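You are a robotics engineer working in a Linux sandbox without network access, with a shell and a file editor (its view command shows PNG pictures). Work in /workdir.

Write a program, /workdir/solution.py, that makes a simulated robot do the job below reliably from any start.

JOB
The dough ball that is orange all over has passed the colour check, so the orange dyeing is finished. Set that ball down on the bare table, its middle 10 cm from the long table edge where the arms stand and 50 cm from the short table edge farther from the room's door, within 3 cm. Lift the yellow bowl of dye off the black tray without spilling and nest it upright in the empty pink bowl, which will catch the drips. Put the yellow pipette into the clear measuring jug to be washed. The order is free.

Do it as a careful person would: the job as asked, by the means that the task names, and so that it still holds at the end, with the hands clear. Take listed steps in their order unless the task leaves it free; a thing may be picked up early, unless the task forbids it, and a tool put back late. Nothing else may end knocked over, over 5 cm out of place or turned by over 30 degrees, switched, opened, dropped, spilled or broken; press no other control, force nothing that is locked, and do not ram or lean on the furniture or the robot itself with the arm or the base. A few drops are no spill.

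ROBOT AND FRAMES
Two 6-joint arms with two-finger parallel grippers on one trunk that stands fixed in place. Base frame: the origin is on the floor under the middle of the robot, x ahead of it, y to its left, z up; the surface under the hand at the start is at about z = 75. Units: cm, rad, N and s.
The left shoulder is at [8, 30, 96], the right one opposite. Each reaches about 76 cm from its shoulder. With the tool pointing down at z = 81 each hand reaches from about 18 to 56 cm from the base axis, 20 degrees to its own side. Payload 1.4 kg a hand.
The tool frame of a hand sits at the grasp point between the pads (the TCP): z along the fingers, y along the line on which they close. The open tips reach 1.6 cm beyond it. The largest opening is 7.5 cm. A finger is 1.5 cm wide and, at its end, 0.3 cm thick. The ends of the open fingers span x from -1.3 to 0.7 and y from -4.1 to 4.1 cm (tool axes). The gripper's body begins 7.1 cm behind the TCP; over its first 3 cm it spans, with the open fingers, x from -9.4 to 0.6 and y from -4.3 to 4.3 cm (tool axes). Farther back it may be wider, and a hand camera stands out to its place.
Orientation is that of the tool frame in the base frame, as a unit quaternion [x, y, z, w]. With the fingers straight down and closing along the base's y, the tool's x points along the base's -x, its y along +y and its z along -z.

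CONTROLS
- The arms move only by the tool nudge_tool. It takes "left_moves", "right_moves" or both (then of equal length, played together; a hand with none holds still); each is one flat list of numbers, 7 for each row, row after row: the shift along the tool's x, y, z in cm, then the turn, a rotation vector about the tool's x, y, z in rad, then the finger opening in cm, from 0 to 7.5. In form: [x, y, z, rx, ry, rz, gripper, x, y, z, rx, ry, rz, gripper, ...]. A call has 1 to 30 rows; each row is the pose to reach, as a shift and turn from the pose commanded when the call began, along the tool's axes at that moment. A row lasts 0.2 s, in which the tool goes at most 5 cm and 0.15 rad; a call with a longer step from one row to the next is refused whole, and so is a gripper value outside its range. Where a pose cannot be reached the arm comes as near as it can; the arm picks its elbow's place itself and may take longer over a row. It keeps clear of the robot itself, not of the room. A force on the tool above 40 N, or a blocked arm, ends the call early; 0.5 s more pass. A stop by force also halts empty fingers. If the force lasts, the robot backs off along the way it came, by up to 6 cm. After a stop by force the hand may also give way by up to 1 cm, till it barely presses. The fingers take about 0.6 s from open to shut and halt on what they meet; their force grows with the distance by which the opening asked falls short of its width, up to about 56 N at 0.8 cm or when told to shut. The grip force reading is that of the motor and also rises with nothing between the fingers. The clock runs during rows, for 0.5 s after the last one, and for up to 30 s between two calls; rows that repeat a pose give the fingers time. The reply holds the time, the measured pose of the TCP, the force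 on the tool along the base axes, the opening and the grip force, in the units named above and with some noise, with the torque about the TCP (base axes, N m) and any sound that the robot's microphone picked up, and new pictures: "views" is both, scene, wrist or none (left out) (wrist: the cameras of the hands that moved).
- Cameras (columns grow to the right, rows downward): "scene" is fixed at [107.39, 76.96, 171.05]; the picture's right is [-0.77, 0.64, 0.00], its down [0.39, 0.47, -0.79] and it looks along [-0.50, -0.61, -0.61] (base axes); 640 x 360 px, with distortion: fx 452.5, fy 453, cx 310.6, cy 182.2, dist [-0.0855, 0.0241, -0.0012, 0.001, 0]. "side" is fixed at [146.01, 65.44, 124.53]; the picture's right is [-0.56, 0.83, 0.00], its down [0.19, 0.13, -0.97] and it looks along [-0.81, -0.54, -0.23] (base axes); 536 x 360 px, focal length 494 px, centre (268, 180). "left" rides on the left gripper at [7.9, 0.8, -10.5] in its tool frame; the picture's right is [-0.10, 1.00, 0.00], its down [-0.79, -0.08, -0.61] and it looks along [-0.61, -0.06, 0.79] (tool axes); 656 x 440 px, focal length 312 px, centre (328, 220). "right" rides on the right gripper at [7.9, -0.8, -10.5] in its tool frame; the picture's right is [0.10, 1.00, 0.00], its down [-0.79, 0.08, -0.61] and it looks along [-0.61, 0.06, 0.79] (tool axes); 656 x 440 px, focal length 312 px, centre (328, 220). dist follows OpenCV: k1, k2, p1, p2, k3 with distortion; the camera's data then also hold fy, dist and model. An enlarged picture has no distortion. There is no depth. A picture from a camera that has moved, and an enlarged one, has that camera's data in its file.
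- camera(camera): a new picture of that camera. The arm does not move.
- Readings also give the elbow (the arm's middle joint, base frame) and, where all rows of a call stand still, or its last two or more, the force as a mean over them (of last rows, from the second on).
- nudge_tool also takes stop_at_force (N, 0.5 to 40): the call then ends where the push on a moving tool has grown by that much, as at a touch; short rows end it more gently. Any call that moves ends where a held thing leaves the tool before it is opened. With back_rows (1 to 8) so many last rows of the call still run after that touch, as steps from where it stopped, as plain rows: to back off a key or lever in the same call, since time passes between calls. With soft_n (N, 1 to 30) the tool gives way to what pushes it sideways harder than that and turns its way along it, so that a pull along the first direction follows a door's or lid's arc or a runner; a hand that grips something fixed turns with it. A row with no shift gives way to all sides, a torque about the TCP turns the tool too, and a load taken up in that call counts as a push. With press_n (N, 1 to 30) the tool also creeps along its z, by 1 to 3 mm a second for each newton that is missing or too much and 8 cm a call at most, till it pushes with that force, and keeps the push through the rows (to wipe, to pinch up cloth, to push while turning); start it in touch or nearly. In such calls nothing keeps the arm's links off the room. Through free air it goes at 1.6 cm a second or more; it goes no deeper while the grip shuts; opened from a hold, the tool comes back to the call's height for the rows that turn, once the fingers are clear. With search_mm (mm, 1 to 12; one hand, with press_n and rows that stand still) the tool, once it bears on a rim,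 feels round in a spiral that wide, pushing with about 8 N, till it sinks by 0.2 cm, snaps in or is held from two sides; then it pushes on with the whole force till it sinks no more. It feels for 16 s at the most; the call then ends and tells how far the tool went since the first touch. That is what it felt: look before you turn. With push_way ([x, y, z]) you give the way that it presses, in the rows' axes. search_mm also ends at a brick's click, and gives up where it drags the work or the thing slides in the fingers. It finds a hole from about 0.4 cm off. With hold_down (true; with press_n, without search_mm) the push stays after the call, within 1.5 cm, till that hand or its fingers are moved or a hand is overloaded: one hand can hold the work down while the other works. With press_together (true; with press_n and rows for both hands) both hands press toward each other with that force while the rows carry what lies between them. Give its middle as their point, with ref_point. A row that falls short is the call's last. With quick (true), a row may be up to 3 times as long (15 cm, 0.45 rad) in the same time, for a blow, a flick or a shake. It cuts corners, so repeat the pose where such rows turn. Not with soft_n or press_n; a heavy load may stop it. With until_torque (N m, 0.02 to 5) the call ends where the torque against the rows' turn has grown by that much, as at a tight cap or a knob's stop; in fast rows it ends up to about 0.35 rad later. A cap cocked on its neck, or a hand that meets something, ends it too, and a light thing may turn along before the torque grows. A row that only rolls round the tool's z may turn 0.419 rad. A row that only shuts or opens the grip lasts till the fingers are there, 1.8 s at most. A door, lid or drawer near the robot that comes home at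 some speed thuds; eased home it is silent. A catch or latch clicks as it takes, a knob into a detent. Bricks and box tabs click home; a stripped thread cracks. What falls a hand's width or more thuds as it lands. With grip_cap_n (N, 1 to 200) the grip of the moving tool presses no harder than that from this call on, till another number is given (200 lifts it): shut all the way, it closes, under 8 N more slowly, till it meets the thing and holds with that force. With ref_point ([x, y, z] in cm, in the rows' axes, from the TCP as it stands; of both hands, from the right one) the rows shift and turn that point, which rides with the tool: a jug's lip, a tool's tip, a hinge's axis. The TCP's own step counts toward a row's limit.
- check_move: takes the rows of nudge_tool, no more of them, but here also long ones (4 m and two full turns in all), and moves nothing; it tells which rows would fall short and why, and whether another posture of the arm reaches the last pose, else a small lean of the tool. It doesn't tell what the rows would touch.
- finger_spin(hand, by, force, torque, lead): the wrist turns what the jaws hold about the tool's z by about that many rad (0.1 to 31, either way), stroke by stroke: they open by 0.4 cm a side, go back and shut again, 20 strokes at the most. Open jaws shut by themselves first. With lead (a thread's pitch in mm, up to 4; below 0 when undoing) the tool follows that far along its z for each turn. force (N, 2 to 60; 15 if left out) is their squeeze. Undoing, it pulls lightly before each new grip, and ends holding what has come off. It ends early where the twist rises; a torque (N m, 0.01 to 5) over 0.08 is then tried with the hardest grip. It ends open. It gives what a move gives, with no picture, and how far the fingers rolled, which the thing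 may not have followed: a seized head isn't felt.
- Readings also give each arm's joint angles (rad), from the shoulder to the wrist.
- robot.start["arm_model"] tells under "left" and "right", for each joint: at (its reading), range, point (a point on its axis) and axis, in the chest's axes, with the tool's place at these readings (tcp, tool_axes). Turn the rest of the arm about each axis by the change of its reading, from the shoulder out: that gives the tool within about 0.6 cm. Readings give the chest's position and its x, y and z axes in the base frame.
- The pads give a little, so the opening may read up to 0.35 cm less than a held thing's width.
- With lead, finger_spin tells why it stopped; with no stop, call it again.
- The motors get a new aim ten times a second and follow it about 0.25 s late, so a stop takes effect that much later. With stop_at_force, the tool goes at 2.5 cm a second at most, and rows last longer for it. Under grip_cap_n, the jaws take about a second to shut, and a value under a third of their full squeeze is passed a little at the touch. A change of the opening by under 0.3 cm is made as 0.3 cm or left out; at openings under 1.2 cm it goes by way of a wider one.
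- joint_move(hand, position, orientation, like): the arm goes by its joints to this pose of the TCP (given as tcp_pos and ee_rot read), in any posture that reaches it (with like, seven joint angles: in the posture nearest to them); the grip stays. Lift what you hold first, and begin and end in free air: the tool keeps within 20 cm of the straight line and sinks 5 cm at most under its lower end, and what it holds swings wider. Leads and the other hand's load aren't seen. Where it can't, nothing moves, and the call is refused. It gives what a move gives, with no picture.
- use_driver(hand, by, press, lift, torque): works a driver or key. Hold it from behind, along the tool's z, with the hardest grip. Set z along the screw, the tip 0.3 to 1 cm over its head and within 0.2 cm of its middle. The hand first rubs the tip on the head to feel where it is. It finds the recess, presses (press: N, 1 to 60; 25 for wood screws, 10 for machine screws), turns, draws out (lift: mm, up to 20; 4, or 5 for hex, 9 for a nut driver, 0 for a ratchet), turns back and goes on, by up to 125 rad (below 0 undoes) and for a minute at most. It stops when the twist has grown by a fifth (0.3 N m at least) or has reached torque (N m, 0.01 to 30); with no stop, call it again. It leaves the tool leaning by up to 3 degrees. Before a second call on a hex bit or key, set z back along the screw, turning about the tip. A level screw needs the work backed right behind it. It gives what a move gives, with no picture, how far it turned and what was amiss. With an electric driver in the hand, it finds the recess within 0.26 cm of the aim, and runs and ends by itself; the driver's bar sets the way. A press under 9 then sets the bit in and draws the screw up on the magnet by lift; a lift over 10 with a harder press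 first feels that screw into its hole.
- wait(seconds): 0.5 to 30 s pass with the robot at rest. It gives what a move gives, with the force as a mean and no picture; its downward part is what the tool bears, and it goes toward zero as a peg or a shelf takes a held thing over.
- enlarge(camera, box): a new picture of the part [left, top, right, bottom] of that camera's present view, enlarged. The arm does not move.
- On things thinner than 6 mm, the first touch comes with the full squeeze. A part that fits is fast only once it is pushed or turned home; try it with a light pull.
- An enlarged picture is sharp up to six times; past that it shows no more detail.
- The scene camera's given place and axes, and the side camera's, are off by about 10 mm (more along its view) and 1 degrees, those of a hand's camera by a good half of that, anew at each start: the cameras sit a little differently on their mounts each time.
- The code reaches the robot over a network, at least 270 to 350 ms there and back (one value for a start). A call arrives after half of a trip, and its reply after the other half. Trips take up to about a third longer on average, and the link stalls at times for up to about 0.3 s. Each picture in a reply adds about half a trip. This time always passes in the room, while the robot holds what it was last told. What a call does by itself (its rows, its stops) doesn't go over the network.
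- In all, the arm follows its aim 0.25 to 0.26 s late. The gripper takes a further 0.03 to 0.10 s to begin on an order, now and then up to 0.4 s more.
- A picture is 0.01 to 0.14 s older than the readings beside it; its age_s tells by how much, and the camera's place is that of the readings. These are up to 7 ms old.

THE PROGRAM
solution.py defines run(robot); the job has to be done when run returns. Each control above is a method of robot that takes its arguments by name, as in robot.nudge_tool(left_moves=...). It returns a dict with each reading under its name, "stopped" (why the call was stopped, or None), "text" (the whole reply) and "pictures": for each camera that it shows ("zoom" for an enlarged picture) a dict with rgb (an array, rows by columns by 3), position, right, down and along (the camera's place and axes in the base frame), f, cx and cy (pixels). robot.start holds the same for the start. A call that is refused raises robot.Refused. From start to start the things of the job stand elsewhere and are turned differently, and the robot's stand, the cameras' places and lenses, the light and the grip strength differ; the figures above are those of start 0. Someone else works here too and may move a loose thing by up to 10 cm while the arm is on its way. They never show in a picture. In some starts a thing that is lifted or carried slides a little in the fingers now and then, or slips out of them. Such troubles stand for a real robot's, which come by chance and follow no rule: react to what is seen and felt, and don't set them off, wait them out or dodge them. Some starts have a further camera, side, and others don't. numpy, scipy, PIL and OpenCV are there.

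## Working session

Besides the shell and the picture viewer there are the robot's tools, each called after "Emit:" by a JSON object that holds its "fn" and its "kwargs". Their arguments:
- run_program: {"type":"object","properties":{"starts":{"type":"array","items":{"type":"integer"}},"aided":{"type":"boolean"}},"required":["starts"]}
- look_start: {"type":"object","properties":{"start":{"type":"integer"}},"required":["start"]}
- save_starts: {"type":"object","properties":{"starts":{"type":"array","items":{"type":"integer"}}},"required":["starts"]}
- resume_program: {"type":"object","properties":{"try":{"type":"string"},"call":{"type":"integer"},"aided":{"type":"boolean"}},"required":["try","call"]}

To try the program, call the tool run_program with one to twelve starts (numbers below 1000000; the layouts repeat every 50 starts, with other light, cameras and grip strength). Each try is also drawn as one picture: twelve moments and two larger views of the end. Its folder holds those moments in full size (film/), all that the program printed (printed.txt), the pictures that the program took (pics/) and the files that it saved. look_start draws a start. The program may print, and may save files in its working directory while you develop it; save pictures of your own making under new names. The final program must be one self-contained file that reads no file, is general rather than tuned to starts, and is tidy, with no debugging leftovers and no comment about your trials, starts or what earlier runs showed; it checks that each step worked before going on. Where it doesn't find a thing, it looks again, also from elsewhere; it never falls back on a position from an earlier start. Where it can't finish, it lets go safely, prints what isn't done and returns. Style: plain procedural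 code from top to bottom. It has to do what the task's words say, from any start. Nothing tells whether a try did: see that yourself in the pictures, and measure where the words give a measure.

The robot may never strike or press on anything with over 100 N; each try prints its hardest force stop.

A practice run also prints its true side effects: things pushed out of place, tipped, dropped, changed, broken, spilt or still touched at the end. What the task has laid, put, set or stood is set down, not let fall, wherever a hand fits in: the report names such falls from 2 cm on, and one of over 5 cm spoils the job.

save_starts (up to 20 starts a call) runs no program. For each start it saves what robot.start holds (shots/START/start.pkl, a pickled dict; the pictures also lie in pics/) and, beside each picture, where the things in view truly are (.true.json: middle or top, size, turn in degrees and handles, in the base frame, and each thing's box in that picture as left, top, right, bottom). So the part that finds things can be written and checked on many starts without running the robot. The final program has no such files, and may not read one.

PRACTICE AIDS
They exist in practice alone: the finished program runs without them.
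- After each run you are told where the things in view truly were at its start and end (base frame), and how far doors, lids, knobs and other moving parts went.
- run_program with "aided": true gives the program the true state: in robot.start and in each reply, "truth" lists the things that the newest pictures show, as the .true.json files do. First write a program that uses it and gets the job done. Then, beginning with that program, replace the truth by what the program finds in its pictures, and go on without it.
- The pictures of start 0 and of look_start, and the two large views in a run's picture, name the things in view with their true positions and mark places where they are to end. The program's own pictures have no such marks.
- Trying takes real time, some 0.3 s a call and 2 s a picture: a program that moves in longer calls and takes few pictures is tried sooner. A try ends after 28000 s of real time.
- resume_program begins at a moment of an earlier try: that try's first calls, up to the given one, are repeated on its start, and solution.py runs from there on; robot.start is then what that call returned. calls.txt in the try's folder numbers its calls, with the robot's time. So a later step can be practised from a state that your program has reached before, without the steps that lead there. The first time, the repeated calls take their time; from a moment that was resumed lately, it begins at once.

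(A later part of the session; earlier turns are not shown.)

Emit:
{"fn": "run_program", "kwargs": {"starts": [662,701,708,715,721,727,734,739]}}

```text
start 662: the program ran to its end; ended at 422 s after 142 calls; force stops 0; side effects: none; picture: runs/071_start662/film.png
truly, at the start (base frame, cm): all-orange dough ball middle [63.0, 25.0, 77.7], turned 90.0 degrees; craft table middle [102.0, 25.0, 37.5], turned 90.0 degrees; plastic bowl middle [66.0, 14.0, 78.0], turned 90.0 degrees; plastic bowl middle [45.4, 37.2, 77.7], turned 14.0 degrees; yellow pipette middle [46.8, 4.9, 75.5], turned 141.0 degrees; measuring jug middle [65.5, -15.0, 82.2], turned 0.0 degrees; scrap of dried leaf middle [50.8, 23.2, 75.2], turned 90.0 degrees; dark dried chickpea middle [51.3, 14.8, 75.3], turned 90.0 degrees; dark dried chickpea middle [50.1, 12.9, 75.4], turned 90.0 degrees; yellow pipette bulb middle [42.3, 7.9, 75.7], slid to -0.0 (shut 0.0, open 0.6); steel mixing bowl middle [57.0, -49.0, 80.2], turned 90.0 degrees; orange-dotted dough ball middle [70.5, 27.0, 77.4], turned 90.0 degrees; orange-flecked dough ball middle [72.5, 18.2, 77.4], turned 90.0 degrees; dark dried chickpea middle [59.4, 0.9, 75.4], turned 90.0 degrees; kitchen scale middle [77.0, -29.5, 75.9], turned 94.0 degrees; split dough ball middle [77.1, 33.1, 77.4], turned 90.0 degrees
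truly, at the end (base frame, cm): all-orange dough ball middle [50.7, -16.9, 77.4], turned 75.0 degrees; craft table middle [102.0, 25.0, 37.5], turned 90.0 degrees; plastic bowl middle [44.9, 36.7, 79.3], turned 88.0 degrees; plastic bowl middle [44.9, 36.7, 77.7], turned 8.0 degrees; yellow pipette middle [66.0, -13.9, 82.2], turned -161.0 degrees; measuring jug middle [65.5, -15.0, 82.2], turned 0.0 degrees; steel mixing bowl middle [57.0, -49.0, 80.2], turned 90.0 degrees; scrap of dried leaf middle [50.8, 23.2, 75.2], turned 90.0 degrees; lid middle [47.5, 72.0, 86.1], turned 98.0 degrees; dark dried chickpea middle [50.1, 12.9, 75.4], turned 90.0 degrees; dye bottle middle [47.5, 72.0, 80.8], turned 98.0 degrees
truly, parts that move: yellow pipette bulb slides from 0 (shut) to 6 (open) mm: -0 at the start, -0 to -0 on the way, -0 at the end; kitchen scale tare button slides from 0 (shut) to 2 (open) mm: -0 at the start, -0 to -0 on the way, -0 at the end
All three steps are done.

start 701: the program ran to its end; ended at 433 s after 146 calls; force stops 0; side effects: none; picture: runs/071_start701/film.png
truly, at the start (base frame, cm): all-orange dough ball middle [63.0, 25.0, 77.7], turned 90.0 degrees; craft table middle [102.0, 25.0, 37.5], turned 90.0 degrees; plastic bowl middle [66.0, 14.0, 78.0], turned 90.0 degrees; plastic bowl middle [45.4, 37.8, 77.7], turned -102.0 degrees; yellow pipette middle [41.3, 0.4, 75.5], turned -89.0 degrees; measuring jug middle [65.5, -15.0, 82.2], turned 0.0 degrees; scrap of dried leaf middle [50.8, 23.2, 75.2], turned 90.0 degrees; dark dried chickpea middle [51.3, 14.8, 75.3], turned 90.0 degrees; dark dried chickpea middle [50.1, 12.9, 75.4], turned 90.0 degrees; steel mixing bowl middle [57.0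, -49.0, 80.2], turned 90.0 degrees; yellow pipette bulb middle [41.7, -5.0, 75.7], slid to -0.0 (shut 0.0, open 0.6); orange-dotted dough ball middle [70.5, 27.0, 77.4], turned 90.0 degrees; orange-flecked dough ball middle [72.5, 18.2, 77.4], turned 90.0 degrees; dark dried chickpea middle [59.4, 0.9, 75.4], turned 90.0 degrees; split dough ball middle [77.1, 33.1, 77.4], turned 90.0 degrees; kitchen scale middle [77.0, -29.5, 75.9], turned 94.0 degrees
truly, at the end (base frame, cm): all-orange dough ball middle [50.7, -17.2, 77.4], turned 75.0 degrees; craft table middle [102.0, 25.0, 37.5], turned 90.0 degrees; plastic bowl middle [45.3, 37.3, 79.3], turned 83.0 degrees; plastic bowl middle [45.3, 37.3, 77.7], turned -97.0 degrees; yellow pipette middle [65.9, -14.1, 82.1], turned -161.0 degrees; measuring jug middle [65.5, -15.0, 82.2], turned 0.0 degrees; steel mixing bowl middle [57.0, -49.0, 80.2], turned 90.0 degrees; scrap of dried leaf middle [50.8, 23.2, 75.2], turned 90.0 degrees; lid middle [47.5, 72.0, 86.1], turned 98.0 degrees; dark dried chickpea middle [50.1, 12.9, 75.4], turned 90.0 degrees; dye bottle middle [47.5, 72.0, 80.8], turned 98.0 degrees
truly, parts that move: yellow pipette bulb slides from 0 (shut) to 6 (open) mm: -0 at the start, -0 to -0 on the way, -0 at the end; kitchen scale tare button slides from 0 (shut) to 2 (open) mm: -0 at the start, -0 to -0 on the way, -0 at the end
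All three steps are done.

start 708: the program ran to its end; ended at 465 s after 157 calls; force stops 0; side effects: none; picture: runs/071_start708/film.png
truly, at the start (base frame, cm): all-orange dough ball middle [63.0, 20.0, 77.7], turned 90.0 degrees; craft table middle [102.0, 20.0, 37.5], turned 90.0 degrees; plastic bowl middle [66.0, 9.0, 78.0], turned 90.0 degrees; plastic bowl middle [47.0, 27.0, 77.7], turned 90.0 degrees; yellow pipette middle [49.5, -4.5, 75.5], turned 61.0 degrees; measuring jug middle [65.5, -20.0, 82.2], turned 0.0 degrees; scrap of dried leaf middle [50.8, 18.2, 75.2], turned 90.0 degrees; dark dried chickpea middle [51.3, 9.8, 75.3], turned 90.0 degrees; dark dried chickpea middle [50.1, 7.9, 75.4], turned 90.0 degrees; steel mixing bowl middle [57.0, -54.0, 80.2], turned 90.0 degrees; orange-dotted dough ball middle [70.5, 22.0, 77.4], turned 90.0 degrees; yellow pipette bulb middle [51.7, 0.4, 75.7], slid to -0.0 (shut 0.0, open 0.6); dark dried chickpea middle [59.4, -4.1, 75.4], turned 90.0 degrees; lid middle [47.5, 67.0, 86.1], turned 98.0 degrees; dye bottle middle [47.5, 67.0, 80.8], turned 98.0 degrees; orange-flecked dough ball middle [72.5, 13.2, 77.4], turned 90.0 degrees
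truly, at the end (base frame, cm): all-orange dough ball middle [50.3, -21.7, 77.4], turned 78.0 degrees; craft table middle [102.0, 20.0, 37.5], turned 90.0 degrees; plastic bowl middle [46.4, 26.9, 79.3], turned 88.0 degrees; plastic bowl middle [46.4, 26.9, 77.7], turned 88.0 degrees; yellow pipette middle [66.0, -19.5, 82.2], turned -171.0 degrees; measuring jug middle [65.5, -20.0, 82.2], turned 0.0 degrees; lid middle [47.5, 67.0, 86.1], turned 98.0 degrees; steel mixing bowl middle [57.0, -54.0, 80.2], turned 90.0 degrees; scrap of dried leaf middle [50.8, 18.2, 75.2], turned 90.0 degrees; dye bottle middle [47.5, 67.0, 80.8], turned 98.0 degrees; lid middle [48.7, 73.8, 86.1], turned 80.0 degrees; dark dried chickpea middle [50.1, 7.9, 75.4], turned 90.0 degrees; dye bottle middle [48.7, 73.8, 80.8], turned 80.0 degrees
truly, parts that move: yellow pipette bulb slides from 0 (shut) to 6 (open) mm: -0 at the start, -0 to -0 on the way, -0 at the end; kitchen scale tare button slides from 0 (shut) to 2 (open) mm: -0 at the start, -0 to -0 on the way, -0 at the end; red-stained pipette bulb slides from 0 (shut) to 6 (open) mm: -0 at the start, -0 to -0 on the way, -0 at the end
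All three steps are done.

start 715: the program ran to its end; ended at 377 s after 123 calls; force stops 0; side effects: none; picture: runs/071_start715/film.png
truly, at the start (base frame, cm): all-orange dough ball middle [63.0, 25.0, 77.7], turned 90.0 degrees; craft table middle [102.0, 25.0, 37.5], turned 90.0 degrees; plastic bowl middle [66.0, 14.0, 78.0], turned 90.0 degrees; plastic bowl middle [44.6, 35.3, 77.7], turned 179.0 degrees; yellow pipette middle [42.1, 13.8, 75.5], turned 107.0 degrees; measuring jug middle [65.5, -15.0, 82.2], turned 0.0 degrees; yellow pipette bulb middle [40.2, 18.9, 75.7], slid to -0.0 (shut 0.0, open 0.6); scrap of dried leaf middle [50.8, 23.2, 75.2], turned 90.0 degrees; dark dried chickpea middle [51.3, 14.8, 75.3], turned 90.0 degrees; dark dried chickpea middle [50.1, 12.9, 75.4], turned 90.0 degrees; steel mixing bowl middle [57.0, -49.0, 80.2], turned 90.0 degrees; orange-dotted dough ball middle [70.5, 27.0, 77.4], turned 90.0 degrees; orange-flecked dough ball middle [72.5, 18.2, 77.4], turned 90.0 degrees; dark dried chickpea middle [59.4, 0.9, 75.4], turned 90.0 degrees; split dough ball middle [77.1, 33.1, 77.4], turned 90.0 degrees; kitchen scale middle [77.0, -29.5, 75.9], turned 94.0 degrees
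truly, at the end (base frame, cm): all-orange dough ball middle [50.7, -17.0, 77.4], turned 40.0 degrees; craft table middle [102.0, 25.0, 37.5], turned 90.0 degrees; plastic bowl middle [44.3, 35.0, 79.5], turned 89.0 degrees; plastic bowl middle [44.3, 35.0, 77.7], turned -176.0 degrees; yellow pipette middle [66.0, -14.1, 82.2], turned -161.0 degrees; measuring jug middle [65.5, -15.0, 82.2], turned 0.0 degrees; steel mixing bowl middle [57.0, -49.0, 80.2], turned 90.0 degrees; scrap of dried leaf middle [50.8, 23.2, 75.2], turned 90.0 degrees; lid middle [47.5, 72.0, 86.1], turned 98.0 degrees; dark dried chickpea middle [50.1, 12.9, 75.4], turned 90.0 degrees; dye bottle middle [47.5, 72.0, 80.8], turned 98.0 degrees
truly, parts that move: yellow pipette bulb slides from 0 (shut) to 6 (open) mm: -0 at the start, -0 to -0 on the way, -0 at the end; kitchen scale tare button slides from 0 (shut) to 2 (open) mm: -0 at the start, -0 to -0 on the way, -0 at the end; red-stained pipette bulb slides from 0 (shut) to 6 (open) mm: -0 at the start, -0 to -0 on the way, -0 at the end
All three steps are done.

start 721: the program ran to its end; ended at 420 s after 138 calls; force stops 0; side effects: none; picture: runs/071_start721/film.png
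truly, at the start (base frame, cm): all-orange dough ball middle [63.0, 25.0, 77.7], turned 90.0 degrees; craft table middle [102.0, 25.0, 37.5], turned 90.0 degrees; plastic bowl middle [66.0, 14.0, 78.0], turned 90.0 degrees; plastic bowl middle [46.0, 41.0, 77.7], turned 107.0 degrees; yellow pipette middle [45.9, 1.5, 75.5], turned 178.0 degrees; measuring jug middle [65.5, -15.0, 82.2], turned 0.0 degrees; scrap of dried leaf middle [50.8, 23.2, 75.2], turned 90.0 degrees; dark dried chickpea middle [51.3, 14.8, 75.3], turned 90.0 degrees; dark dried chickpea middle [50.1, 12.9, 75.4], turned 90.0 degrees; steel mixing bowl middle [57.0, -49.0, 80.2], turned 90.0 degrees; orange-dotted dough ball middle [70.5, 27.0, 77.4], turned 90.0 degrees; orange-flecked dough ball middle [72.5, 18.2, 77.4], turned 90.0 degrees; dark dried chickpea middle [59.4, 0.9, 75.4], turned 90.0 degrees; kitchen scale middle [77.0, -29.5, 75.9], turned 94.0 degrees; split dough ball middle [77.1, 33.1, 77.4], turned 90.0 degrees; blue-patched dough ball middle [77.2, 19.9, 77.5], turned 90.0 degrees
truly, at the end (base frame, cm): all-orange dough ball middle [50.4, -17.1, 77.4], turned 75.0 degrees; craft table middle [102.0, 25.0, 37.5], turned 90.0 degrees; plastic bowl middle [46.7, 40.0, 79.3], turned 90.0 degrees; plastic bowl middle [46.7, 40.0, 77.7], turned 110.0 degrees; yellow pipette middle [66.2, -14.1, 82.3], turned -164.0 degrees; measuring jug middle [65.5, -15.0, 82.2], turned 0.0 degrees; steel mixing bowl middle [57.0, -49.0, 80.2], turned 90.0 degrees; scrap of dried leaf middle [50.8, 23.2, 75.2], turned 90.0 degrees; lid middle [47.5, 72.0, 86.1], turned 98.0 degrees; dark dried chickpea middle [51.3, 14.8, 75.3], turned 90.0 degrees; dark dried chickpea middle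 [50.1, 12.9, 75.4], turned 90.0 degrees; dye bottle middle [47.5, 72.0, 80.8], turned 98.0 degrees
truly, parts that move: yellow pipette bulb slides from 0 (shut) to 6 (open) mm: -0 at the start, -0 to -0 on the way, -0 at the end; kitchen scale tare button slides from 0 (shut) to 2 (open) mm: -0 at the start, -0 to -0 on the way, -0 at the end; red-stained pipette bulb slides from 0 (shut) to 6 (open) mm: -0 at the start, -0 to -0 on the way, -0 at the end
All three steps are done.

start 727: the program ran to its end; ended at 472 s after 162 calls; force stops 0; side effects: none; picture: runs/071_start727/film.png
truly, at the start (base frame, cm): all-orange dough ball middle [58.0, 15.0, 77.7], turned 90.0 degrees; craft table middle [97.0, 15.0, 37.5], turned 90.0 degrees; plastic bowl middle [61.0, 4.0, 78.0], turned 90.0 degrees; plastic bowl middle [40.1, 32.2, 77.7], turned -80.0 degrees; yellow pipette middle [45.3, -14.9, 75.5], turned 102.0 degrees; measuring jug middle [60.5, -25.0, 82.2], turned 0.0 degrees; scrap of dried leaf middle [45.8, 13.2, 75.2], turned 90.0 degrees; yellow pipette bulb middle [43.8, -9.7, 75.7], slid to -0.0 (shut 0.0, open 0.6); dark dried chickpea middle [54.4, -9.1, 75.4], turned 90.0 degrees; dark dried chickpea middle [46.3, 4.8, 75.3], turned 90.0 degrees; dark dried chickpea middle [45.1, 2.9, 75.4], turned 90.0 degrees; orange-dotted dough ball middle [65.5, 17.0, 77.4], turned 90.0 degrees; steel mixing bowl middle [52.0, -59.0, 80.2], turned 90.0 degrees; split dough ball middle [72.1, 23.1, 77.4], turned 90.0 degrees; kitchen scale middle [72.0, -39.5, 75.9], turned 94.0 degrees; orange-flecked dough ball middle [67.5, 8.2, 77.4], turned 90.0 degrees
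truly, at the end (base frame, cm): all-orange dough ball middle [45.4, -27.4, 77.4], turned 60.0 degrees; craft table middle [97.0, 15.0, 37.5], turned 90.0 degrees; plastic bowl middle [40.3, 31.2, 79.3], turned 87.0 degrees; plastic bowl middle [40.3, 31.2, 77.7], turned -93.0 degrees; yellow pipette middle [60.4, -25.0, 81.8], turned -178.0 degrees; measuring jug middle [60.5, -25.0, 82.2], turned 0.0 degrees; lid middle [42.5, 62.0, 86.1], turned 98.0 degrees; dye bottle middle [42.5, 62.0, 80.8], turned 98.0 degrees; steel mixing bowl middle [52.0, -59.0, 80.2], turned 90.0 degrees; lid middle [43.7, 68.8, 86.1], turned 80.0 degrees; dye bottle middle [43.7, 68.8, 80.8], turned 80.0 degrees; scrap of dried leaf middle [45.8, 13.2, 75.2], turned 90.0 degrees; lid middle [42.5, 75.6, 86.1], turned 93.0 degrees; dye bottle middle [42.5, 75.6, 80.8], turned 93.0 degrees; plastic bowl middle [58.5, 65.0, 77.7], turned 90.0 degrees; dark dried chickpea middle [54.4, -9.1, 75.4], turned 90.0 degrees
truly, parts that move: yellow pipette bulb slides from 0 (shut) to 6 (open) mm: -0 at the start, -0 to -0 on the way, -0 at the end; red-stained pipette bulb slides from 0 (shut) to 6 (open) mm: -0 at the start, -0 to -0 on the way, -0 at the end; kitchen scale tare button slides from 0 (shut) to 2 (open) mm: -0 at the start, -0 to -0 on the way, -0 at the end
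All three steps are done.

start 734: the program ran to its end; ended at 432 s after 144 calls; force stops 0; side effects: none; picture: runs/071_start734/film.png
truly, at the start (base frame, cm): all-orange dough ball middle [68.0, 25.0, 77.7], turned 90.0 degrees; craft table middle [107.0, 25.0, 37.5], turned 90.0 degrees; plastic bowl middle [71.0, 14.0, 78.0], turned 90.0 degrees; plastic bowl middle [50.5, 35.3, 77.7], turned 62.0 degrees; yellow pipette middle [51.6, 7.4, 75.5], turned -108.0 degrees; measuring jug middle [70.5, -15.0, 82.2], turned 0.0 degrees; scrap of dried leaf middle [55.8, 23.2, 75.2], turned 90.0 degrees; steel mixing bowl middle [62.0, -49.0, 80.2], turned 90.0 degrees; yellow pipette bulb middle [50.3, 2.1, 75.7], slid to -0.0 (shut 0.0, open 0.6); orange-dotted dough ball middle [75.5, 27.0, 77.4], turned 90.0 degrees; dark dried chickpea middle [64.4, 0.9, 75.4], turned 90.0 degrees; orange-flecked dough ball middle [77.5, 18.2, 77.4], turned 90.0 degrees; split dough ball middle [82.1, 33.1, 77.4], turned 90.0 degrees; lid middle [52.5, 72.0, 86.1], turned 98.0 degrees; kitchen scale middle [82.0, -29.5, 75.9], turned 94.0 degrees; dye bottle middle [52.5, 72.0, 80.8], turned 98.0 degrees
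truly, at the end (base frame, cm): all-orange dough ball middle [54.9, -16.6, 77.4], turned 74.0 degrees; craft table middle [107.0, 25.0, 37.5], turned 90.0 degrees; plastic bowl middle [49.9, 35.0, 79.3], turned 89.0 degrees; plastic bowl middle [49.9, 35.0, 77.7], turned 69.0 degrees; yellow pipette middle [72.8, -13.9, 82.7], turned -175.0 degrees; measuring jug middle [70.5, -15.0, 82.2], turned 0.0 degrees; scrap of dried leaf middle [55.8, 23.2, 75.2], turned 90.0 degrees; steel mixing bowl middle [62.0, -49.0, 80.2], turned 90.0 degrees; lid middle [52.5, 72.0, 86.1], turned 98.0 degrees; dark dried chickpea middle [55.1, 12.9, 75.4], turned 90.0 degrees; dye bottle middle [52.5, 72.0, 80.8], turned 98.0 degrees
truly, parts that move: yellow pipette bulb slides from 0 (shut) to 6 (open) mm: -0 at the start, -0 to -0 on the way, -0 at the end; kitchen scale tare button slides from 0 (shut) to 2 (open) mm: -0 at the start, -0 to -0 on the way, -0 at the end; red-stained pipette bulb slides from 0 (shut) to 6 (open) mm: -0 at the start, -0 to -0 on the way, -0 at the end
All three steps are done.

start 739: the program ran to its end; ended at 433 s after 144 calls; force stops 0; side effects: none; picture: runs/071_start739/film.png
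truly, at the start (base frame, cm): all-orange dough ball middle [58.0, 20.0, 77.7], turned 90.0 degrees; craft table middle [97.0, 20.0, 37.5], turned 90.0 degrees; plastic bowl middle [61.0, 9.0, 78.0], turned 90.0 degrees; plastic bowl middle [41.6, 30.1, 77.7], turned -87.0 degrees; yellow pipette middle [39.0, -10.0, 75.5], turned -114.0 degrees; measuring jug middle [60.5, -20.0, 82.2], turned 0.0 degrees; scrap of dried leaf middle [45.8, 18.2, 75.2], turned 90.0 degrees; yellow pipette bulb middle [37.2, -15.1, 75.7], slid to -0.0 (shut 0.0, open 0.6); dark dried chickpea middle [46.3, 9.8, 75.3], turned 90.0 degrees; dark dried chickpea middle [45.1, 7.9, 75.4], turned 90.0 degrees; steel mixing bowl middle [52.0, -54.0, 80.2], turned 90.0 degrees; orange-dotted dough ball middle [65.5, 22.0, 77.4], turned 90.0 degrees; dark dried chickpea middle [54.4, -4.1, 75.4], turned 90.0 degrees; split dough ball middle [72.1, 28.1, 77.4], turned 90.0 degrees; orange-flecked dough ball middle [67.5, 13.2, 77.4], turned 90.0 degrees; kitchen scale middle [72.0, -34.5, 75.9], turned 94.0 degrees
truly, at the end (base frame, cm): all-orange dough ball middle [46.0, -21.4, 77.4], turned 60.0 degrees; craft table middle [97.0, 20.0, 37.5], turned 90.0 degrees; plastic bowl middle [41.3, 30.0, 79.3], turned 92.0 degrees; plastic bowl middle [41.3, 30.0, 77.7], turned -88.0 degrees; yellow pipette middle [60.5, -19.6, 81.9], turned -170.0 degrees; measuring jug middle [60.5, -20.0, 82.2], turned 0.0 degrees; steel mixing bowl middle [52.0, -54.0, 80.2], turned 90.0 degrees; lid middle [42.5, 67.0, 86.1], turned 98.0 degrees; scrap of dried leaf middle [45.8, 18.2, 75.2], turned 90.0 degrees; dye bottle middle [42.5, 67.0, 80.8], turned 98.0 degrees; lid middle [43.7, 73.8, 86.1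], turned 80.0 degrees; dark dried chickpea middle [45.1, 7.9, 75.4], turned 90.0 degrees; dye bottle middle [43.7, 73.8, 80.8], turned 80.0 degrees; orange-dotted dough ball middle [65.5, 22.0, 77.4], turned 90.0 degrees
truly, parts that move: yellow pipette bulb slides from 0 (shut) to 6 (open) mm: -0 at the start, -0 to -0 on the way, -0 at the end; kitchen scale tare button slides from 0 (shut) to 2 (open) mm: -0 at the start, -0 to -0 on the way, -0 at the end
All three steps are done.
```

Emit:
{"fn": "run_program", "kwargs": {"starts": [40,41,42,43,44,45,46,47,48,49]}}

```text
start 40: the program ran to its end; ended at 409 s after 138 calls; force stops 0; side effects: none; picture: runs/072_start40/film.png
truly, at the start (base frame, cm): all-orange dough ball middle [63.0, 20.0, 77.7], turned 90.0 degrees; craft table middle [102.0, 20.0, 37.5], turned 90.0 degrees; plastic bowl middle [66.0, 9.0, 78.0], turned 90.0 degrees; plastic bowl middle [47.0, 27.0, 77.7], turned 90.0 degrees; yellow pipette middle [45.8, -12.4, 75.5], turned 175.0 degrees; measuring jug middle [65.5, -20.0, 82.2], turned 0.0 degrees; scrap of dried leaf middle [50.8, 18.2, 75.2], turned 90.0 degrees; yellow pipette bulb middle [40.4, -12.3, 75.7], slid to -0.0 (shut 0.0, open 0.6); dark dried chickpea middle [51.3, 9.8, 75.3], turned 90.0 degrees; dark dried chickpea middle [50.1, 7.9, 75.4], turned 90.0 degrees; steel mixing bowl middle [57.0, -54.0, 80.2], turned 90.0 degrees; orange-dotted dough ball middle [70.5, 22.0, 77.4], turned 90.0 degrees; dark dried chickpea middle [59.4, -4.1, 75.4], turned 90.0 degrees; lid middle [47.5, 67.0, 86.1], turned 98.0 degrees; orange-flecked dough ball middle [72.5, 13.2, 77.4], turned 90.0 degrees; dye bottle middle [47.5, 67.0,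 80.8], turned 98.0 degrees
truly, at the end (base frame, cm): all-orange dough ball middle [50.8, -22.3, 77.4], turned 29.0 degrees; craft table middle [102.0, 20.0, 37.5], turned 90.0 degrees; plastic bowl middle [47.0, 26.1, 79.3], turned 89.0 degrees; plastic bowl middle [47.0, 26.1, 77.7], turned 89.0 degrees; yellow pipette middle [65.8, -19.5, 82.0], turned -173.0 degrees; measuring jug middle [65.5, -20.0, 82.2], turned 0.0 degrees; lid middle [47.5, 67.0, 86.1], turned 98.0 degrees; steel mixing bowl middle [57.0, -54.0, 80.2], turned 90.0 degrees; scrap of dried leaf middle [50.8, 18.2, 75.2], turned 90.0 degrees; dye bottle middle [47.5, 67.0, 80.8], turned 98.0 degrees; lid middle [48.7, 73.8, 86.1], turned 80.0 degrees; dye bottle middle [48.7, 73.8, 80.8], turned 80.0 degrees; dark dried chickpea middle [50.1, 7.9, 75.4], turned 90.0 degrees
truly, parts that move: yellow pipette bulb slides from 0 (shut) to 6 (open) mm: -0 at the start, -0 to -0 on the way, -0 at the end; kitchen scale tare button slides from 0 (shut) to 2 (open) mm: -0 at the start, -0 to -0 on the way, -0 at the end
All three steps are done.

start 41: the program ran to its end; ended at 472 s after 163 calls; force stops 0; side effects: none; picture: runs/072_start41/film.png
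truly, at the start (base frame, cm): all-orange dough ball middle [63.0, 15.0, 77.7], turned 90.0 degrees; craft table middle [102.0, 15.0, 37.5], turned 90.0 degrees; plastic bowl middle [66.0, 4.0, 78.0], turned 90.0 degrees; plastic bowl middle [44.8, 24.8, 77.7], turned -173.0 degrees; yellow pipette middle [46.7, -14.6, 75.5], turned -137.0 degrees; measuring jug middle [65.5, -25.0, 82.2], turned 0.0 degrees; yellow pipette bulb middle [43.0, -18.6, 75.7], slid to -0.0 (shut 0.0, open 0.6); scrap of dried leaf middle [50.8, 13.2, 75.2], turned 90.0 degrees; dark dried chickpea middle [51.3, 4.8, 75.3], turned 90.0 degrees; dark dried chickpea middle [59.4, -9.1, 75.4], turned 90.0 degrees; dark dried chickpea middle [50.1, 2.9, 75.4], turned 90.0 degrees; lid middle [47.5, 62.0, 86.1], turned 98.0 degrees; dye bottle middle [47.5, 62.0, 80.8], turned 98.0 degrees; steel mixing bowl middle [57.0, -59.0, 80.2], turned 90.0 degrees; orange-dotted dough ball middle [70.5, 17.0, 77.4], turned 90.0 degrees; split dough ball middle [77.1, 23.1, 77.4], turned 90.0 degrees
truly, at the end (base frame, cm): all-orange dough ball middle [50.3, -27.0, 77.4], turned 58.0 degrees; craft table middle [102.0, 15.0, 37.5], turned 90.0 degrees; plastic bowl middle [44.5, 24.5, 79.3], turned 88.0 degrees; plastic bowl middle [44.5, 24.5, 77.7], turned -172.0 degrees; yellow pipette middle [66.3, -24.9, 82.2], turned -177.0 degrees; measuring jug middle [65.5, -25.0, 82.2], turned 0.0 degrees; lid middle [47.5, 62.0, 86.1], turned 98.0 degrees; dye bottle middle [47.5, 62.0, 80.8], turned 98.0 degrees; lid middle [48.7, 68.8, 86.1], turned 80.0 degrees; steel mixing bowl middle [57.0, -59.0, 80.2], turned 90.0 degrees; dye bottle middle [48.7, 68.8, 80.8], turned 80.0 degrees; scrap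 of dried leaf middle [50.8, 13.2, 75.2], turned 90.0 degrees; lid middle [47.5, 75.6, 86.1], turned 93.0 degrees; dye bottle middle [47.5, 75.6, 80.8], turned 93.0 degrees
truly, parts that move: yellow pipette bulb slides from 0 (shut) to 6 (open) mm: -0 at the start, -0 to -0 on the way, -0 at the end; red-stained pipette bulb slides from 0 (shut) to 6 (open) mm: -0 at the start, -0 to -0 on the way, -0 at the end; kitchen scale tare button slides from 0 (shut) to 2 (open) mm: -0 at the start, -0 to -0 on the way, -0 at the end
All three steps are done.

start 42: the program ran to its end; ended at 382 s after 129 calls; force stops 0; side effects: none; picture: runs/072_start42/film.png
truly, at the start (base frame, cm): all-orange dough ball middle [58.0, 20.0, 77.7], turned 90.0 degrees; craft table middle [97.0, 20.0, 37.5], turned 90.0 degrees; plastic bowl middle [61.0, 9.0, 78.0], turned 90.0 degrees; plastic bowl middle [41.6, 28.6, 77.7], turned -168.0 degrees; yellow pipette middle [39.6, -2.6, 75.5], turned -41.0 degrees; measuring jug middle [60.5, -20.0, 82.2], turned 0.0 degrees; scrap of dried leaf middle [45.8, 18.2, 75.2], turned 90.0 degrees; dark dried chickpea middle [46.3, 9.8, 75.3], turned 90.0 degrees; dark dried chickpea middle [45.1, 7.9, 75.4], turned 90.0 degrees; yellow pipette bulb middle [43.9, -5.8, 75.7], slid to -0.0 (shut 0.0, open 0.6); steel mixing bowl middle [52.0, -54.0, 80.2], turned 90.0 degrees; orange-dotted dough ball middle [65.5, 22.0, 77.4], turned 90.0 degrees; dark dried chickpea middle [54.4, -4.1, 75.4], turned 90.0 degrees; split dough ball middle [72.1, 28.1, 77.4], turned 90.0 degrees; orange-flecked dough ball middle [67.5, 13.2, 77.4], turned 90.0 degrees; kitchen scale middle [72.0, -34.5, 75.9], turned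 94.0 degrees
truly, at the end (base frame, cm): all-orange dough ball middle [45.7, -22.4, 77.4], turned 44.0 degrees; craft table middle [97.0, 20.0, 37.5], turned 90.0 degrees; plastic bowl middle [41.3, 28.2, 79.6], turned 85.0 degrees; plastic bowl middle [41.3, 28.2, 77.7], turned -175.0 degrees; yellow pipette middle [60.5, -19.6, 81.9], turned -168.0 degrees; measuring jug middle [60.5, -20.0, 82.2], turned 0.0 degrees; steel mixing bowl middle [52.0, -54.0, 80.2], turned 90.0 degrees; scrap of dried leaf middle [45.8, 18.2, 75.2], turned 90.0 degrees; dark dried chickpea middle [45.1, 7.9, 75.4], turned 90.0 degrees; orange-dotted dough ball middle [65.5, 22.0, 77.4], turned 90.0 degrees
truly, parts that move: yellow pipette bulb slides from 0 (shut) to 6 (open) mm: -0 at the start, -0 to -0 on the way, -0 at the end; kitchen scale tare button slides from 0 (shut) to 2 (open) mm: -0 at the start, -0 to -0 on the way, -0 at the end
All three steps are done.

start 43: the program ran to its end; ended at 427 s after 145 calls; force stops 0; side effects: none; picture: runs/072_start43/film.png
truly, at the start (base frame, cm): all-orange dough ball middle [63.0, 25.0, 77.7], turned 90.0 degrees; craft table middle [102.0, 25.0, 37.5], turned 90.0 degrees; plastic bowl middle [66.0, 14.0, 78.0], turned 90.0 degrees; plastic bowl middle [45.1, 44.3, 77.7], turned -76.0 degrees; yellow pipette middle [44.8, 6.5, 75.5], turned 71.0 degrees; measuring jug middle [65.5, -15.0, 82.2], turned 0.0 degrees; scrap of dried leaf middle [50.8, 23.2, 75.2], turned 90.0 degrees; yellow pipette bulb middle [46.2, 11.8, 75.7], slid to -0.0 (shut 0.0, open 0.6); dark dried chickpea middle [51.3, 14.8, 75.3], turned 90.0 degrees; dark dried chickpea middle [50.1, 12.9, 75.4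], turned 90.0 degrees; steel mixing bowl middle [57.0, -49.0, 80.2], turned 90.0 degrees; orange-dotted dough ball middle [70.5, 27.0, 77.4], turned 90.0 degrees; orange-flecked dough ball middle [72.5, 18.2, 77.4], turned 90.0 degrees; dark dried chickpea middle [59.4, 0.9, 75.4], turned 90.0 degrees; kitchen scale middle [77.0, -29.5, 75.9], turned 94.0 degrees; split dough ball middle [77.1, 33.1, 77.4], turned 90.0 degrees
truly, at the end (base frame, cm): all-orange dough ball middle [50.7, -16.6, 77.4], turned 76.0 degrees; craft table middle [102.0, 25.0, 37.5], turned 90.0 degrees; plastic bowl middle [44.8, 44.1, 79.3], turned 87.0 degrees; plastic bowl middle [44.8, 44.1, 77.7], turned -73.0 degrees; yellow pipette middle [66.1, -14.1, 82.2], turned -157.0 degrees; measuring jug middle [65.5, -15.0, 82.2], turned 0.0 degrees; steel mixing bowl middle [57.0, -49.0, 80.2], turned 90.0 degrees; scrap of dried leaf middle [50.8, 23.2, 75.2], turned 90.0 degrees; lid middle [47.5, 72.0, 86.1], turned 98.0 degrees; dark dried chickpea middle [51.3, 14.8, 75.3], turned 90.0 degrees; dark dried chickpea middle [50.1, 12.9, 75.4], turned 90.0 degrees; dye bottle middle [47.5, 72.0, 80.8], turned 98.0 degrees
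truly, parts that move: yellow pipette bulb slides from 0 (shut) to 6 (open) mm: -0 at the start, -0 to -0 on the way, -0 at the end; kitchen scale tare button slides from 0 (shut) to 2 (open) mm: -0 at the start, -0 to -0 on the way, -0 at the end; red-stained pipette bulb slides from 0 (shut) to 6 (open) mm: -0 at the start, -0 to -0 on the way, -0 at the end
All three steps are done.

start 44: the program ran to its end; ended at 447 s after 153 calls; force stops 0; side effects: none; picture: runs/072_start44/film.png
truly, at the start (base frame, cm): all-orange dough ball middle [58.0, 25.0, 77.7], turned 90.0 degrees; craft table middle [97.0, 25.0, 37.5], turned 90.0 degrees; plastic bowl middle [61.0, 14.0, 78.0], turned 90.0 degrees; plastic bowl middle [41.5, 39.6, 77.7], turned 173.0 degrees; yellow pipette middle [41.6, 11.2, 75.5], turned -91.0 degrees; measuring jug middle [60.5, -15.0, 82.2], turned 0.0 degrees; scrap of dried leaf middle [45.8, 23.2, 75.2], turned 90.0 degrees; dark dried chickpea middle [46.3, 14.8, 75.3], turned 90.0 degrees; dark dried chickpea middle [45.1, 12.9, 75.4], turned 90.0 degrees; steel mixing bowl middle [52.0, -49.0, 80.2], turned 90.0 degrees; yellow pipette bulb middle [41.9, 5.8, 75.7], slid to -0.0 (shut 0.0, open 0.6); orange-dotted dough ball middle [65.5, 27.0, 77.4], turned 90.0 degrees; orange-flecked dough ball middle [67.5, 18.2, 77.4], turned 90.0 degrees; split dough ball middle [72.1, 33.1, 77.4], turned 90.0 degrees; kitchen scale middle [72.0, -29.5, 75.9], turned 94.0 degrees; dark dried chickpea middle [54.4, 0.9, 75.4], turned 90.0 degrees
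truly, at the end (base frame, cm): all-orange dough ball middle [46.0, -16.9, 77.4], turned 76.0 degrees; craft table middle [97.0, 25.0, 37.5], turned 90.0 degrees; plastic bowl middle [40.9, 38.5, 79.3], turned 83.0 degrees; plastic bowl middle [40.9, 38.5, 77.7], turned 163.0 degrees; yellow pipette middle [60.4, -14.1, 81.9], turned -161.0 degrees; measuring jug middle [60.5, -15.0, 82.2], turned 0.0 degrees; steel mixing bowl middle [52.0, -49.0, 80.2], turned 90.0 degrees; scrap of dried leaf middle [45.8, 23.2, 75.2], turned 90.0 degrees; lid middle [42.5, 72.0, 86.1], turned 98.0 degrees; dark dried chickpea middle [46.3, 14.8, 75.3], turned 90.0 degrees; dark dried chickpea middle [45.1, 12.9, 75.4], turned 90.0 degrees; dye bottle middle [42.5, 72.0, 80.8], turned 98.0 degrees; orange-dotted dough ball middle [65.5, 27.0, 77.4], turned 90.0 degrees
truly, parts that move: yellow pipette bulb slides from 0 (shut) to 6 (open) mm: -0 at the start, -0 to -0 on the way, -0 at the end; kitchen scale tare button slides from 0 (shut) to 2 (open) mm: -0 at the start, -0 to -0 on the way, -0 at the end
All three steps are done.

start 45: the program ran to its end; ended at 473 s after 159 calls; force stops 0; side effects: none; picture: runs/072_start45/film.png
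truly, at the start (base frame, cm): all-orange dough ball middle [68.0, 20.0, 77.7], turned 90.0 degrees; craft table middle [107.0, 20.0, 37.5], turned 90.0 degrees; plastic bowl middle [71.0, 9.0, 78.0], turned 90.0 degrees; plastic bowl middle [51.6, 30.6, 77.7], turned 83.0 degrees; yellow pipette middle [49.7, -2.0, 75.5], turned -60.0 degrees; measuring jug middle [70.5, -20.0, 82.2], turned 0.0 degrees; scrap of dried leaf middle [55.8, 18.2, 75.2], turned 90.0 degrees; dark dried chickpea middle [56.3, 9.8, 75.3], turned 90.0 degrees; yellow pipette bulb middle [52.7, -6.5, 75.7], slid to -0.0 (shut 0.0, open 0.6); dark dried chickpea middle [55.1, 7.9, 75.4], turned 90.0 degrees; steel mixing bowl middle [62.0, -54.0, 80.2], turned 90.0 degrees; dark dried chickpea middle [64.4, -4.1, 75.4], turned 90.0 degrees; orange-dotted dough ball middle [75.5, 22.0, 77.4], turned 90.0 degrees; lid middle [52.5, 67.0, 86.1], turned 98.0 degrees; dye bottle middle [52.5, 67.0, 80.8], turned 98.0 degrees; orange-flecked dough ball middle [77.5, 13.2, 77.4], turned 90.0 degrees
truly, at the end (base frame, cm): all-orange dough ball middle [55.0, -21.5, 77.4], turned 60.0 degrees; craft table middle [107.0, 20.0, 37.5], turned 90.0 degrees; plastic bowl middle [51.4, 30.3, 79.3], turned 90.0 degrees; plastic bowl middle [51.4, 30.3, 77.7], turned 90.0 degrees; yellow pipette middle [72.3, -19.2, 82.6], turned -171.0 degrees; measuring jug middle [70.5, -20.0, 82.2], turned 0.0 degrees; lid middle [52.5, 67.0, 86.1], turned 98.0 degrees; steel mixing bowl middle [62.0, -54.0, 80.2], turned 90.0 degrees; dye bottle middle [52.5, 67.0, 80.8], turned 98.0 degrees; scrap of dried leaf middle [55.8, 18.2, 75.2], turned 90.0 degrees; lid middle [53.7, 73.8, 86.1], turned 80.0 degrees
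truly, parts that move: yellow pipette bulb slides from 0 (shut) to 6 (open) mm: -0 at the start, -0 to -0 on the way, -0 at the end; kitchen scale tare button slides from 0 (shut) to 2 (open) mm: -0 at the start, -0 to -0 on the way, -0 at the end
All three steps are done.

start 46: the program ran to its end; ended at 426 s after 145 calls; force stops 0; side effects: none; picture: runs/072_start46/film.png
truly, at the start (base frame, cm): all-orange dough ball middle [63.0, 25.0, 77.7], turned 90.0 degrees; craft table middle [102.0, 25.0, 37.5], turned 90.0 degrees; plastic bowl middle [66.0, 14.0, 78.0], turned 90.0 degrees; plastic bowl middle [44.9, 40.5, 77.7], turned -76.0 degrees; yellow pipette middle [47.0, 5.1, 75.5], turned 128.0 degrees; measuring jug middle [65.5, -15.0, 82.2], turned 0.0 degrees; scrap of dried leaf middle [50.8, 23.2, 75.2], turned 90.0 degrees; dark dried chickpea middle [50.1, 12.9, 75.4], turned 90.0 degrees; yellow pipette bulb middle [43.4, 9.1, 75.7], slid to -0.0 (shut 0.0, open 0.6); steel mixing bowl middle [57.0, -49.0, 80.2], turned 90.0 degrees; orange-dotted dough ball middle [70.5, 27.0, 77.4], turned 90.0 degrees; orange-flecked dough ball middle [72.5, 18.2, 77.4], turned 90.0 degrees; dark dried chickpea middle [59.4, 0.9, 75.4], turned 90.0 degrees; split dough ball middle [77.1, 33.1, 77.4], turned 90.0 degrees; kitchen scale middle [77.0, -29.5, 75.9], turned 94.0 degrees; blue-patched dough ball middle [77.2, 19.9, 77.5], turned 90.0 degrees
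truly, at the end (base frame, cm): all-orange dough ball middle [50.6, -16.9, 77.4], turned 77.0 degrees; craft table middle [102.0, 25.0, 37.5], turned 90.0 degrees; plastic bowl middle [44.7, 40.3, 79.3], turned 87.0 degrees; plastic bowl middle [44.7, 40.3, 77.7], turned -73.0 degrees; yellow pipette middle [66.0, -13.8, 82.2], turned -161.0 degrees; measuring jug middle [65.5, -15.0, 82.2], turned 0.0 degrees; steel mixing bowl middle [57.0, -49.0, 80.2], turned 90.0 degrees; scrap of dried leaf middle [50.8, 23.2, 75.2], turned 90.0 degrees; lid middle [47.5, 72.0, 86.1], turned 98.0 degrees; dark dried chickpea middle [51.3, 14.8, 75.3], turned 90.0 degrees; dark dried chickpea middle [50.1, 12.9, 75.4], turned 90.0 degrees; dye bottle middle [47.5, 72.0, 80.8], turned 98.0 degrees
truly, parts that move: yellow pipette bulb slides from 0 (shut) to 6 (open) mm: -0 at the start, -0 to -0 on the way, -0 at the end; kitchen scale tare button slides from 0 (shut) to 2 (open) mm: -0 at the start, -0 to -0 on the way, -0 at the end
All three steps are done.

start 47: the program ran to its end; ended at 432 s after 146 calls; force stops 0; side effects: none; picture: runs/072_start47/film.png
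truly, at the start (base frame, cm): all-orange dough ball middle [58.0, 20.0, 77.7], turned 90.0 degrees; craft table middle [97.0, 20.0, 37.5], turned 90.0 degrees; plastic bowl middle [61.0, 9.0, 78.0], turned 90.0 degrees; plastic bowl middle [40.0, 34.8, 77.7], turned -165.0 degrees; yellow pipette middle [36.4, -9.9, 75.5], turned -91.0 degrees; measuring jug middle [60.5, -20.0, 82.2], turned 0.0 degrees; scrap of dried leaf middle [45.8, 18.2, 75.2], turned 90.0 degrees; yellow pipette bulb middle [36.7, -15.3, 75.7], slid to -0.0 (shut 0.0, open 0.6); dark dried chickpea middle [46.3, 9.8, 75.3], turned 90.0 degrees; dark dried chickpea middle [45.1, 7.9, 75.4], turned 90.0 degrees; steel mixing bowl middle [52.0, -54.0, 80.2], turned 90.0 degrees; orange-dotted dough ball middle [65.5, 22.0, 77.4], turned 90.0 degrees; dark dried chickpea middle [54.4, -4.1, 75.4], turned 90.0 degrees; split dough ball middle [72.1, 28.1, 77.4], turned 90.0 degrees; orange-flecked dough ball middle [67.5, 13.2, 77.4], turned 90.0 degrees; kitchen scale middle [72.0, -34.5, 75.9], turned 94.0 degrees
truly, at the end (base frame, cm): all-orange dough ball middle [46.2, -22.6, 77.4], turned 59.0 degrees; craft table middle [97.0, 20.0, 37.5], turned 90.0 degrees; plastic bowl middle [40.3, 33.7, 79.3], turned 89.0 degrees; plastic bowl middle [40.3, 33.7, 77.7], turned -171.0 degrees; yellow pipette middle [60.7, -19.5, 82.0], turned -175.0 degrees; measuring jug middle [60.5, -20.0, 82.2], turned 0.0 degrees; steel mixing bowl middle [52.0, -54.0, 80.2], turned 90.0 degrees; lid middle [42.5, 67.0, 86.1], turned 98.0 degrees; scrap of dried leaf middle [45.8, 18.2, 75.2], turned 90.0 degrees; dye bottle middle [42.5, 67.0, 80.8], turned 98.0 degrees; dark dried chickpea middle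 [46.3, 9.8, 75.3], turned 90.0 degrees; dark dried chickpea middle [45.1, 7.9, 75.4], turned 90.0 degrees; orange-dotted dough ball middle [65.5, 22.0, 77.4], turned 90.0 degrees
truly, parts that move: yellow pipette bulb slides from 0 (shut) to 6 (open) mm: -0 at the start, -0 to -0 on the way, -0 at the end; kitchen scale tare button slides from 0 (shut) to 2 (open) mm: -0 at the start, -0 to -0 on the way, -0 at the end
All three steps are done.

start 48: the program ran to its end; ended at 429 s after 142 calls; force stops 0; side effects: none; picture: runs/072_start48/film.png
truly, at the start (base frame, cm): all-orange dough ball middle [63.0, 25.0, 77.7], turned 90.0 degrees; craft table middle [102.0, 25.0, 37.5], turned 90.0 degrees; plastic bowl middle [66.0, 14.0, 78.0], turned 90.0 degrees; plastic bowl middle [45.7, 32.9, 77.7], turned -108.0 degrees; yellow pipette middle [48.6, -1.3, 75.5], turned 105.0 degrees; measuring jug middle [65.5, -15.0, 82.2], turned 0.0 degrees; scrap of dried leaf middle [50.8, 23.2, 75.2], turned 90.0 degrees; dark dried chickpea middle [51.3, 14.8, 75.3], turned 90.0 degrees; dark dried chickpea middle [50.1, 12.9, 75.4], turned 90.0 degrees; steel mixing bowl middle [57.0, -49.0, 80.2], turned 90.0 degrees; yellow pipette bulb middle [46.9, 3.8, 75.7], slid to -0.0 (shut 0.0, open 0.6); orange-dotted dough ball middle [70.5, 27.0, 77.4], turned 90.0 degrees; orange-flecked dough ball middle [72.5, 18.2, 77.4], turned 90.0 degrees; dark dried chickpea middle [59.4, 0.9, 75.4], turned 90.0 degrees; split dough ball middle [77.1, 33.1, 77.4], turned 90.0 degrees; kitchen scale middle [77.0, -29.5, 75.9], turned 94.0 degrees
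truly, at the end (base frame, cm): all-orange dough ball middle [50.9, -16.4, 77.4], turned 45.0 degrees; craft table middle [102.0, 25.0, 37.5], turned 90.0 degrees; plastic bowl middle [45.9, 32.2, 79.3], turned 89.0 degrees; plastic bowl middle [45.9, 32.2, 77.7], turned -111.0 degrees; yellow pipette middle [66.2, -13.8, 82.3], turned -161.0 degrees; measuring jug middle [65.5, -15.0, 82.2], turned 0.0 degrees; steel mixing bowl middle [57.0, -49.0, 80.2], turned 90.0 degrees; scrap of dried leaf middle [50.8, 23.2, 75.2], turned 90.0 degrees; lid middle [47.5, 72.0, 86.1], turned 98.0 degrees; dark dried chickpea middle [50.1, 12.9, 75.4], turned 90.0 degrees; dye bottle middle [47.5, 72.0, 80.8], turned 98.0 degrees
truly, parts that move: yellow pipette bulb slides from 0 (shut) to 6 (open) mm: -0 at the start, -0 to -0 on the way, -0 at the end; kitchen scale tare button slides from 0 (shut) to 2 (open) mm: -0 at the start, -0 to -0 on the way, -0 at the end
All three steps are done.

start 49: the program ran to its end; ended at 430 s after 143 calls; force stops 0; side effects: none; picture: runs/072_start49/film.png
truly, at the start (base frame, cm): all-orange dough ball middle [58.0, 25.0, 77.7], turned 90.0 degrees; craft table middle [97.0, 25.0, 37.5], turned 90.0 degrees; plastic bowl middle [61.0, 14.0, 78.0], turned 90.0 degrees; plastic bowl middle [40.6, 39.1, 77.7], turned 160.0 degrees; yellow pipette middle [41.3, -7.9, 75.5], turned 140.0 degrees; measuring jug middle [60.5, -15.0, 82.2], turned 0.0 degrees; scrap of dried leaf middle [45.8, 23.2, 75.2], turned 90.0 degrees; dark dried chickpea middle [46.3, 14.8, 75.3], turned 90.0 degrees; dark dried chickpea middle [45.1, 12.9, 75.4], turned 90.0 degrees; steel mixing bowl middle [52.0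, -49.0, 80.2], turned 90.0 degrees; orange-dotted dough ball middle [65.5, 27.0, 77.4], turned 90.0 degrees; yellow pipette bulb middle [36.9, -4.8, 75.7], slid to -0.0 (shut 0.0, open 0.6); orange-flecked dough ball middle [67.5, 18.2, 77.4], turned 90.0 degrees; split dough ball middle [72.1, 33.1, 77.4], turned 90.0 degrees; kitchen scale middle [72.0, -29.5, 75.9], turned 94.0 degrees; dark dried chickpea middle [54.4, 0.9, 75.4], turned 90.0 degrees
truly, at the end (base frame, cm): all-orange dough ball middle [45.9, -16.8, 77.4], turned 90.0 degrees; craft table middle [97.0, 25.0, 37.5], turned 90.0 degrees; plastic bowl middle [40.0, 38.5, 79.3], turned 86.0 degrees; plastic bowl middle [40.0, 38.5, 77.7], turned 146.0 degrees; yellow pipette middle [60.6, -14.0, 82.0], turned -161.0 degrees; measuring jug middle [60.5, -15.0, 82.2], turned 0.0 degrees; steel mixing bowl middle [52.0, -49.0, 80.2], turned 90.0 degrees; scrap of dried leaf middle [45.8, 23.2, 75.2], turned 90.0 degrees; lid middle [42.5, 72.0, 86.1], turned 98.0 degrees; dark dried chickpea middle [46.3, 14.8, 75.3], turned 90.0 degrees; dark dried chickpea middle [45.1, 12.9, 75.4], turned 90.0 degrees; dye bottle middle [42.5, 72.0, 80.8], turned 98.0 degrees; orange-dotted dough ball middle [65.5, 27.0, 77.4], turned 90.0 degrees; lid middle [43.7, 78.8, 86.1], turned 80.0 degrees
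truly, parts that move: yellow pipette bulb slides from 0 (shut) to 6 (open) mm: -0 at the start, -0 to -0 on the way, -0 at the end; kitchen scale tare button slides from 0 (shut) to 2 (open) mm: -0 at the start, -0 to -0 on the way, -0 at the end
All three steps are done.
```

```bash
cd /workdir && cmp solution.py old/final_071.py && echo same && wc -l solution.py && python3 -c "import ast;ast.parse(open('solution.py').read());print('ok')" && grep -n "open(\|pickle\|truth\|imwrite\|start0" solution.py | head; ls runs | tail -15; ls runs/072_start47
```

```text
same
1598 solution.py
ok
071_start715
071_start721
071_start727
071_start734
071_start739
072_start40
072_start41
072_start42
072_start43
072_start44
072_start45
072_start46
072_start47
072_start48
072_start49
calls.txt
film
film.png
pics
printed.txt
solution.py
```

```bash
cd /workdir && grep -n "#" solution.py | head -150
```

```text
40:# ---------------------------------------------------------------- geometry
99:# ---------------------------------------------------------------- the arms
210:# ---------------------------------------------------------------- moving
402:# ---------------------------------------------------------------- the hand cameras
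635:# ---------------------------------------------------------------- finding things
889:# ---------------------------------------------------------------- planning
1106:# ---------------------------------------------------------------- looking around
1209:# ---------------------------------------------------------------- taking and setting down
1300:# ---------------------------------------------------------------- the pipette
1373:# ---------------------------------------------------------------- the ball
1394:# ---------------------------------------------------------------- the bowl
1550:# ---------------------------------------------------------------- the job
```

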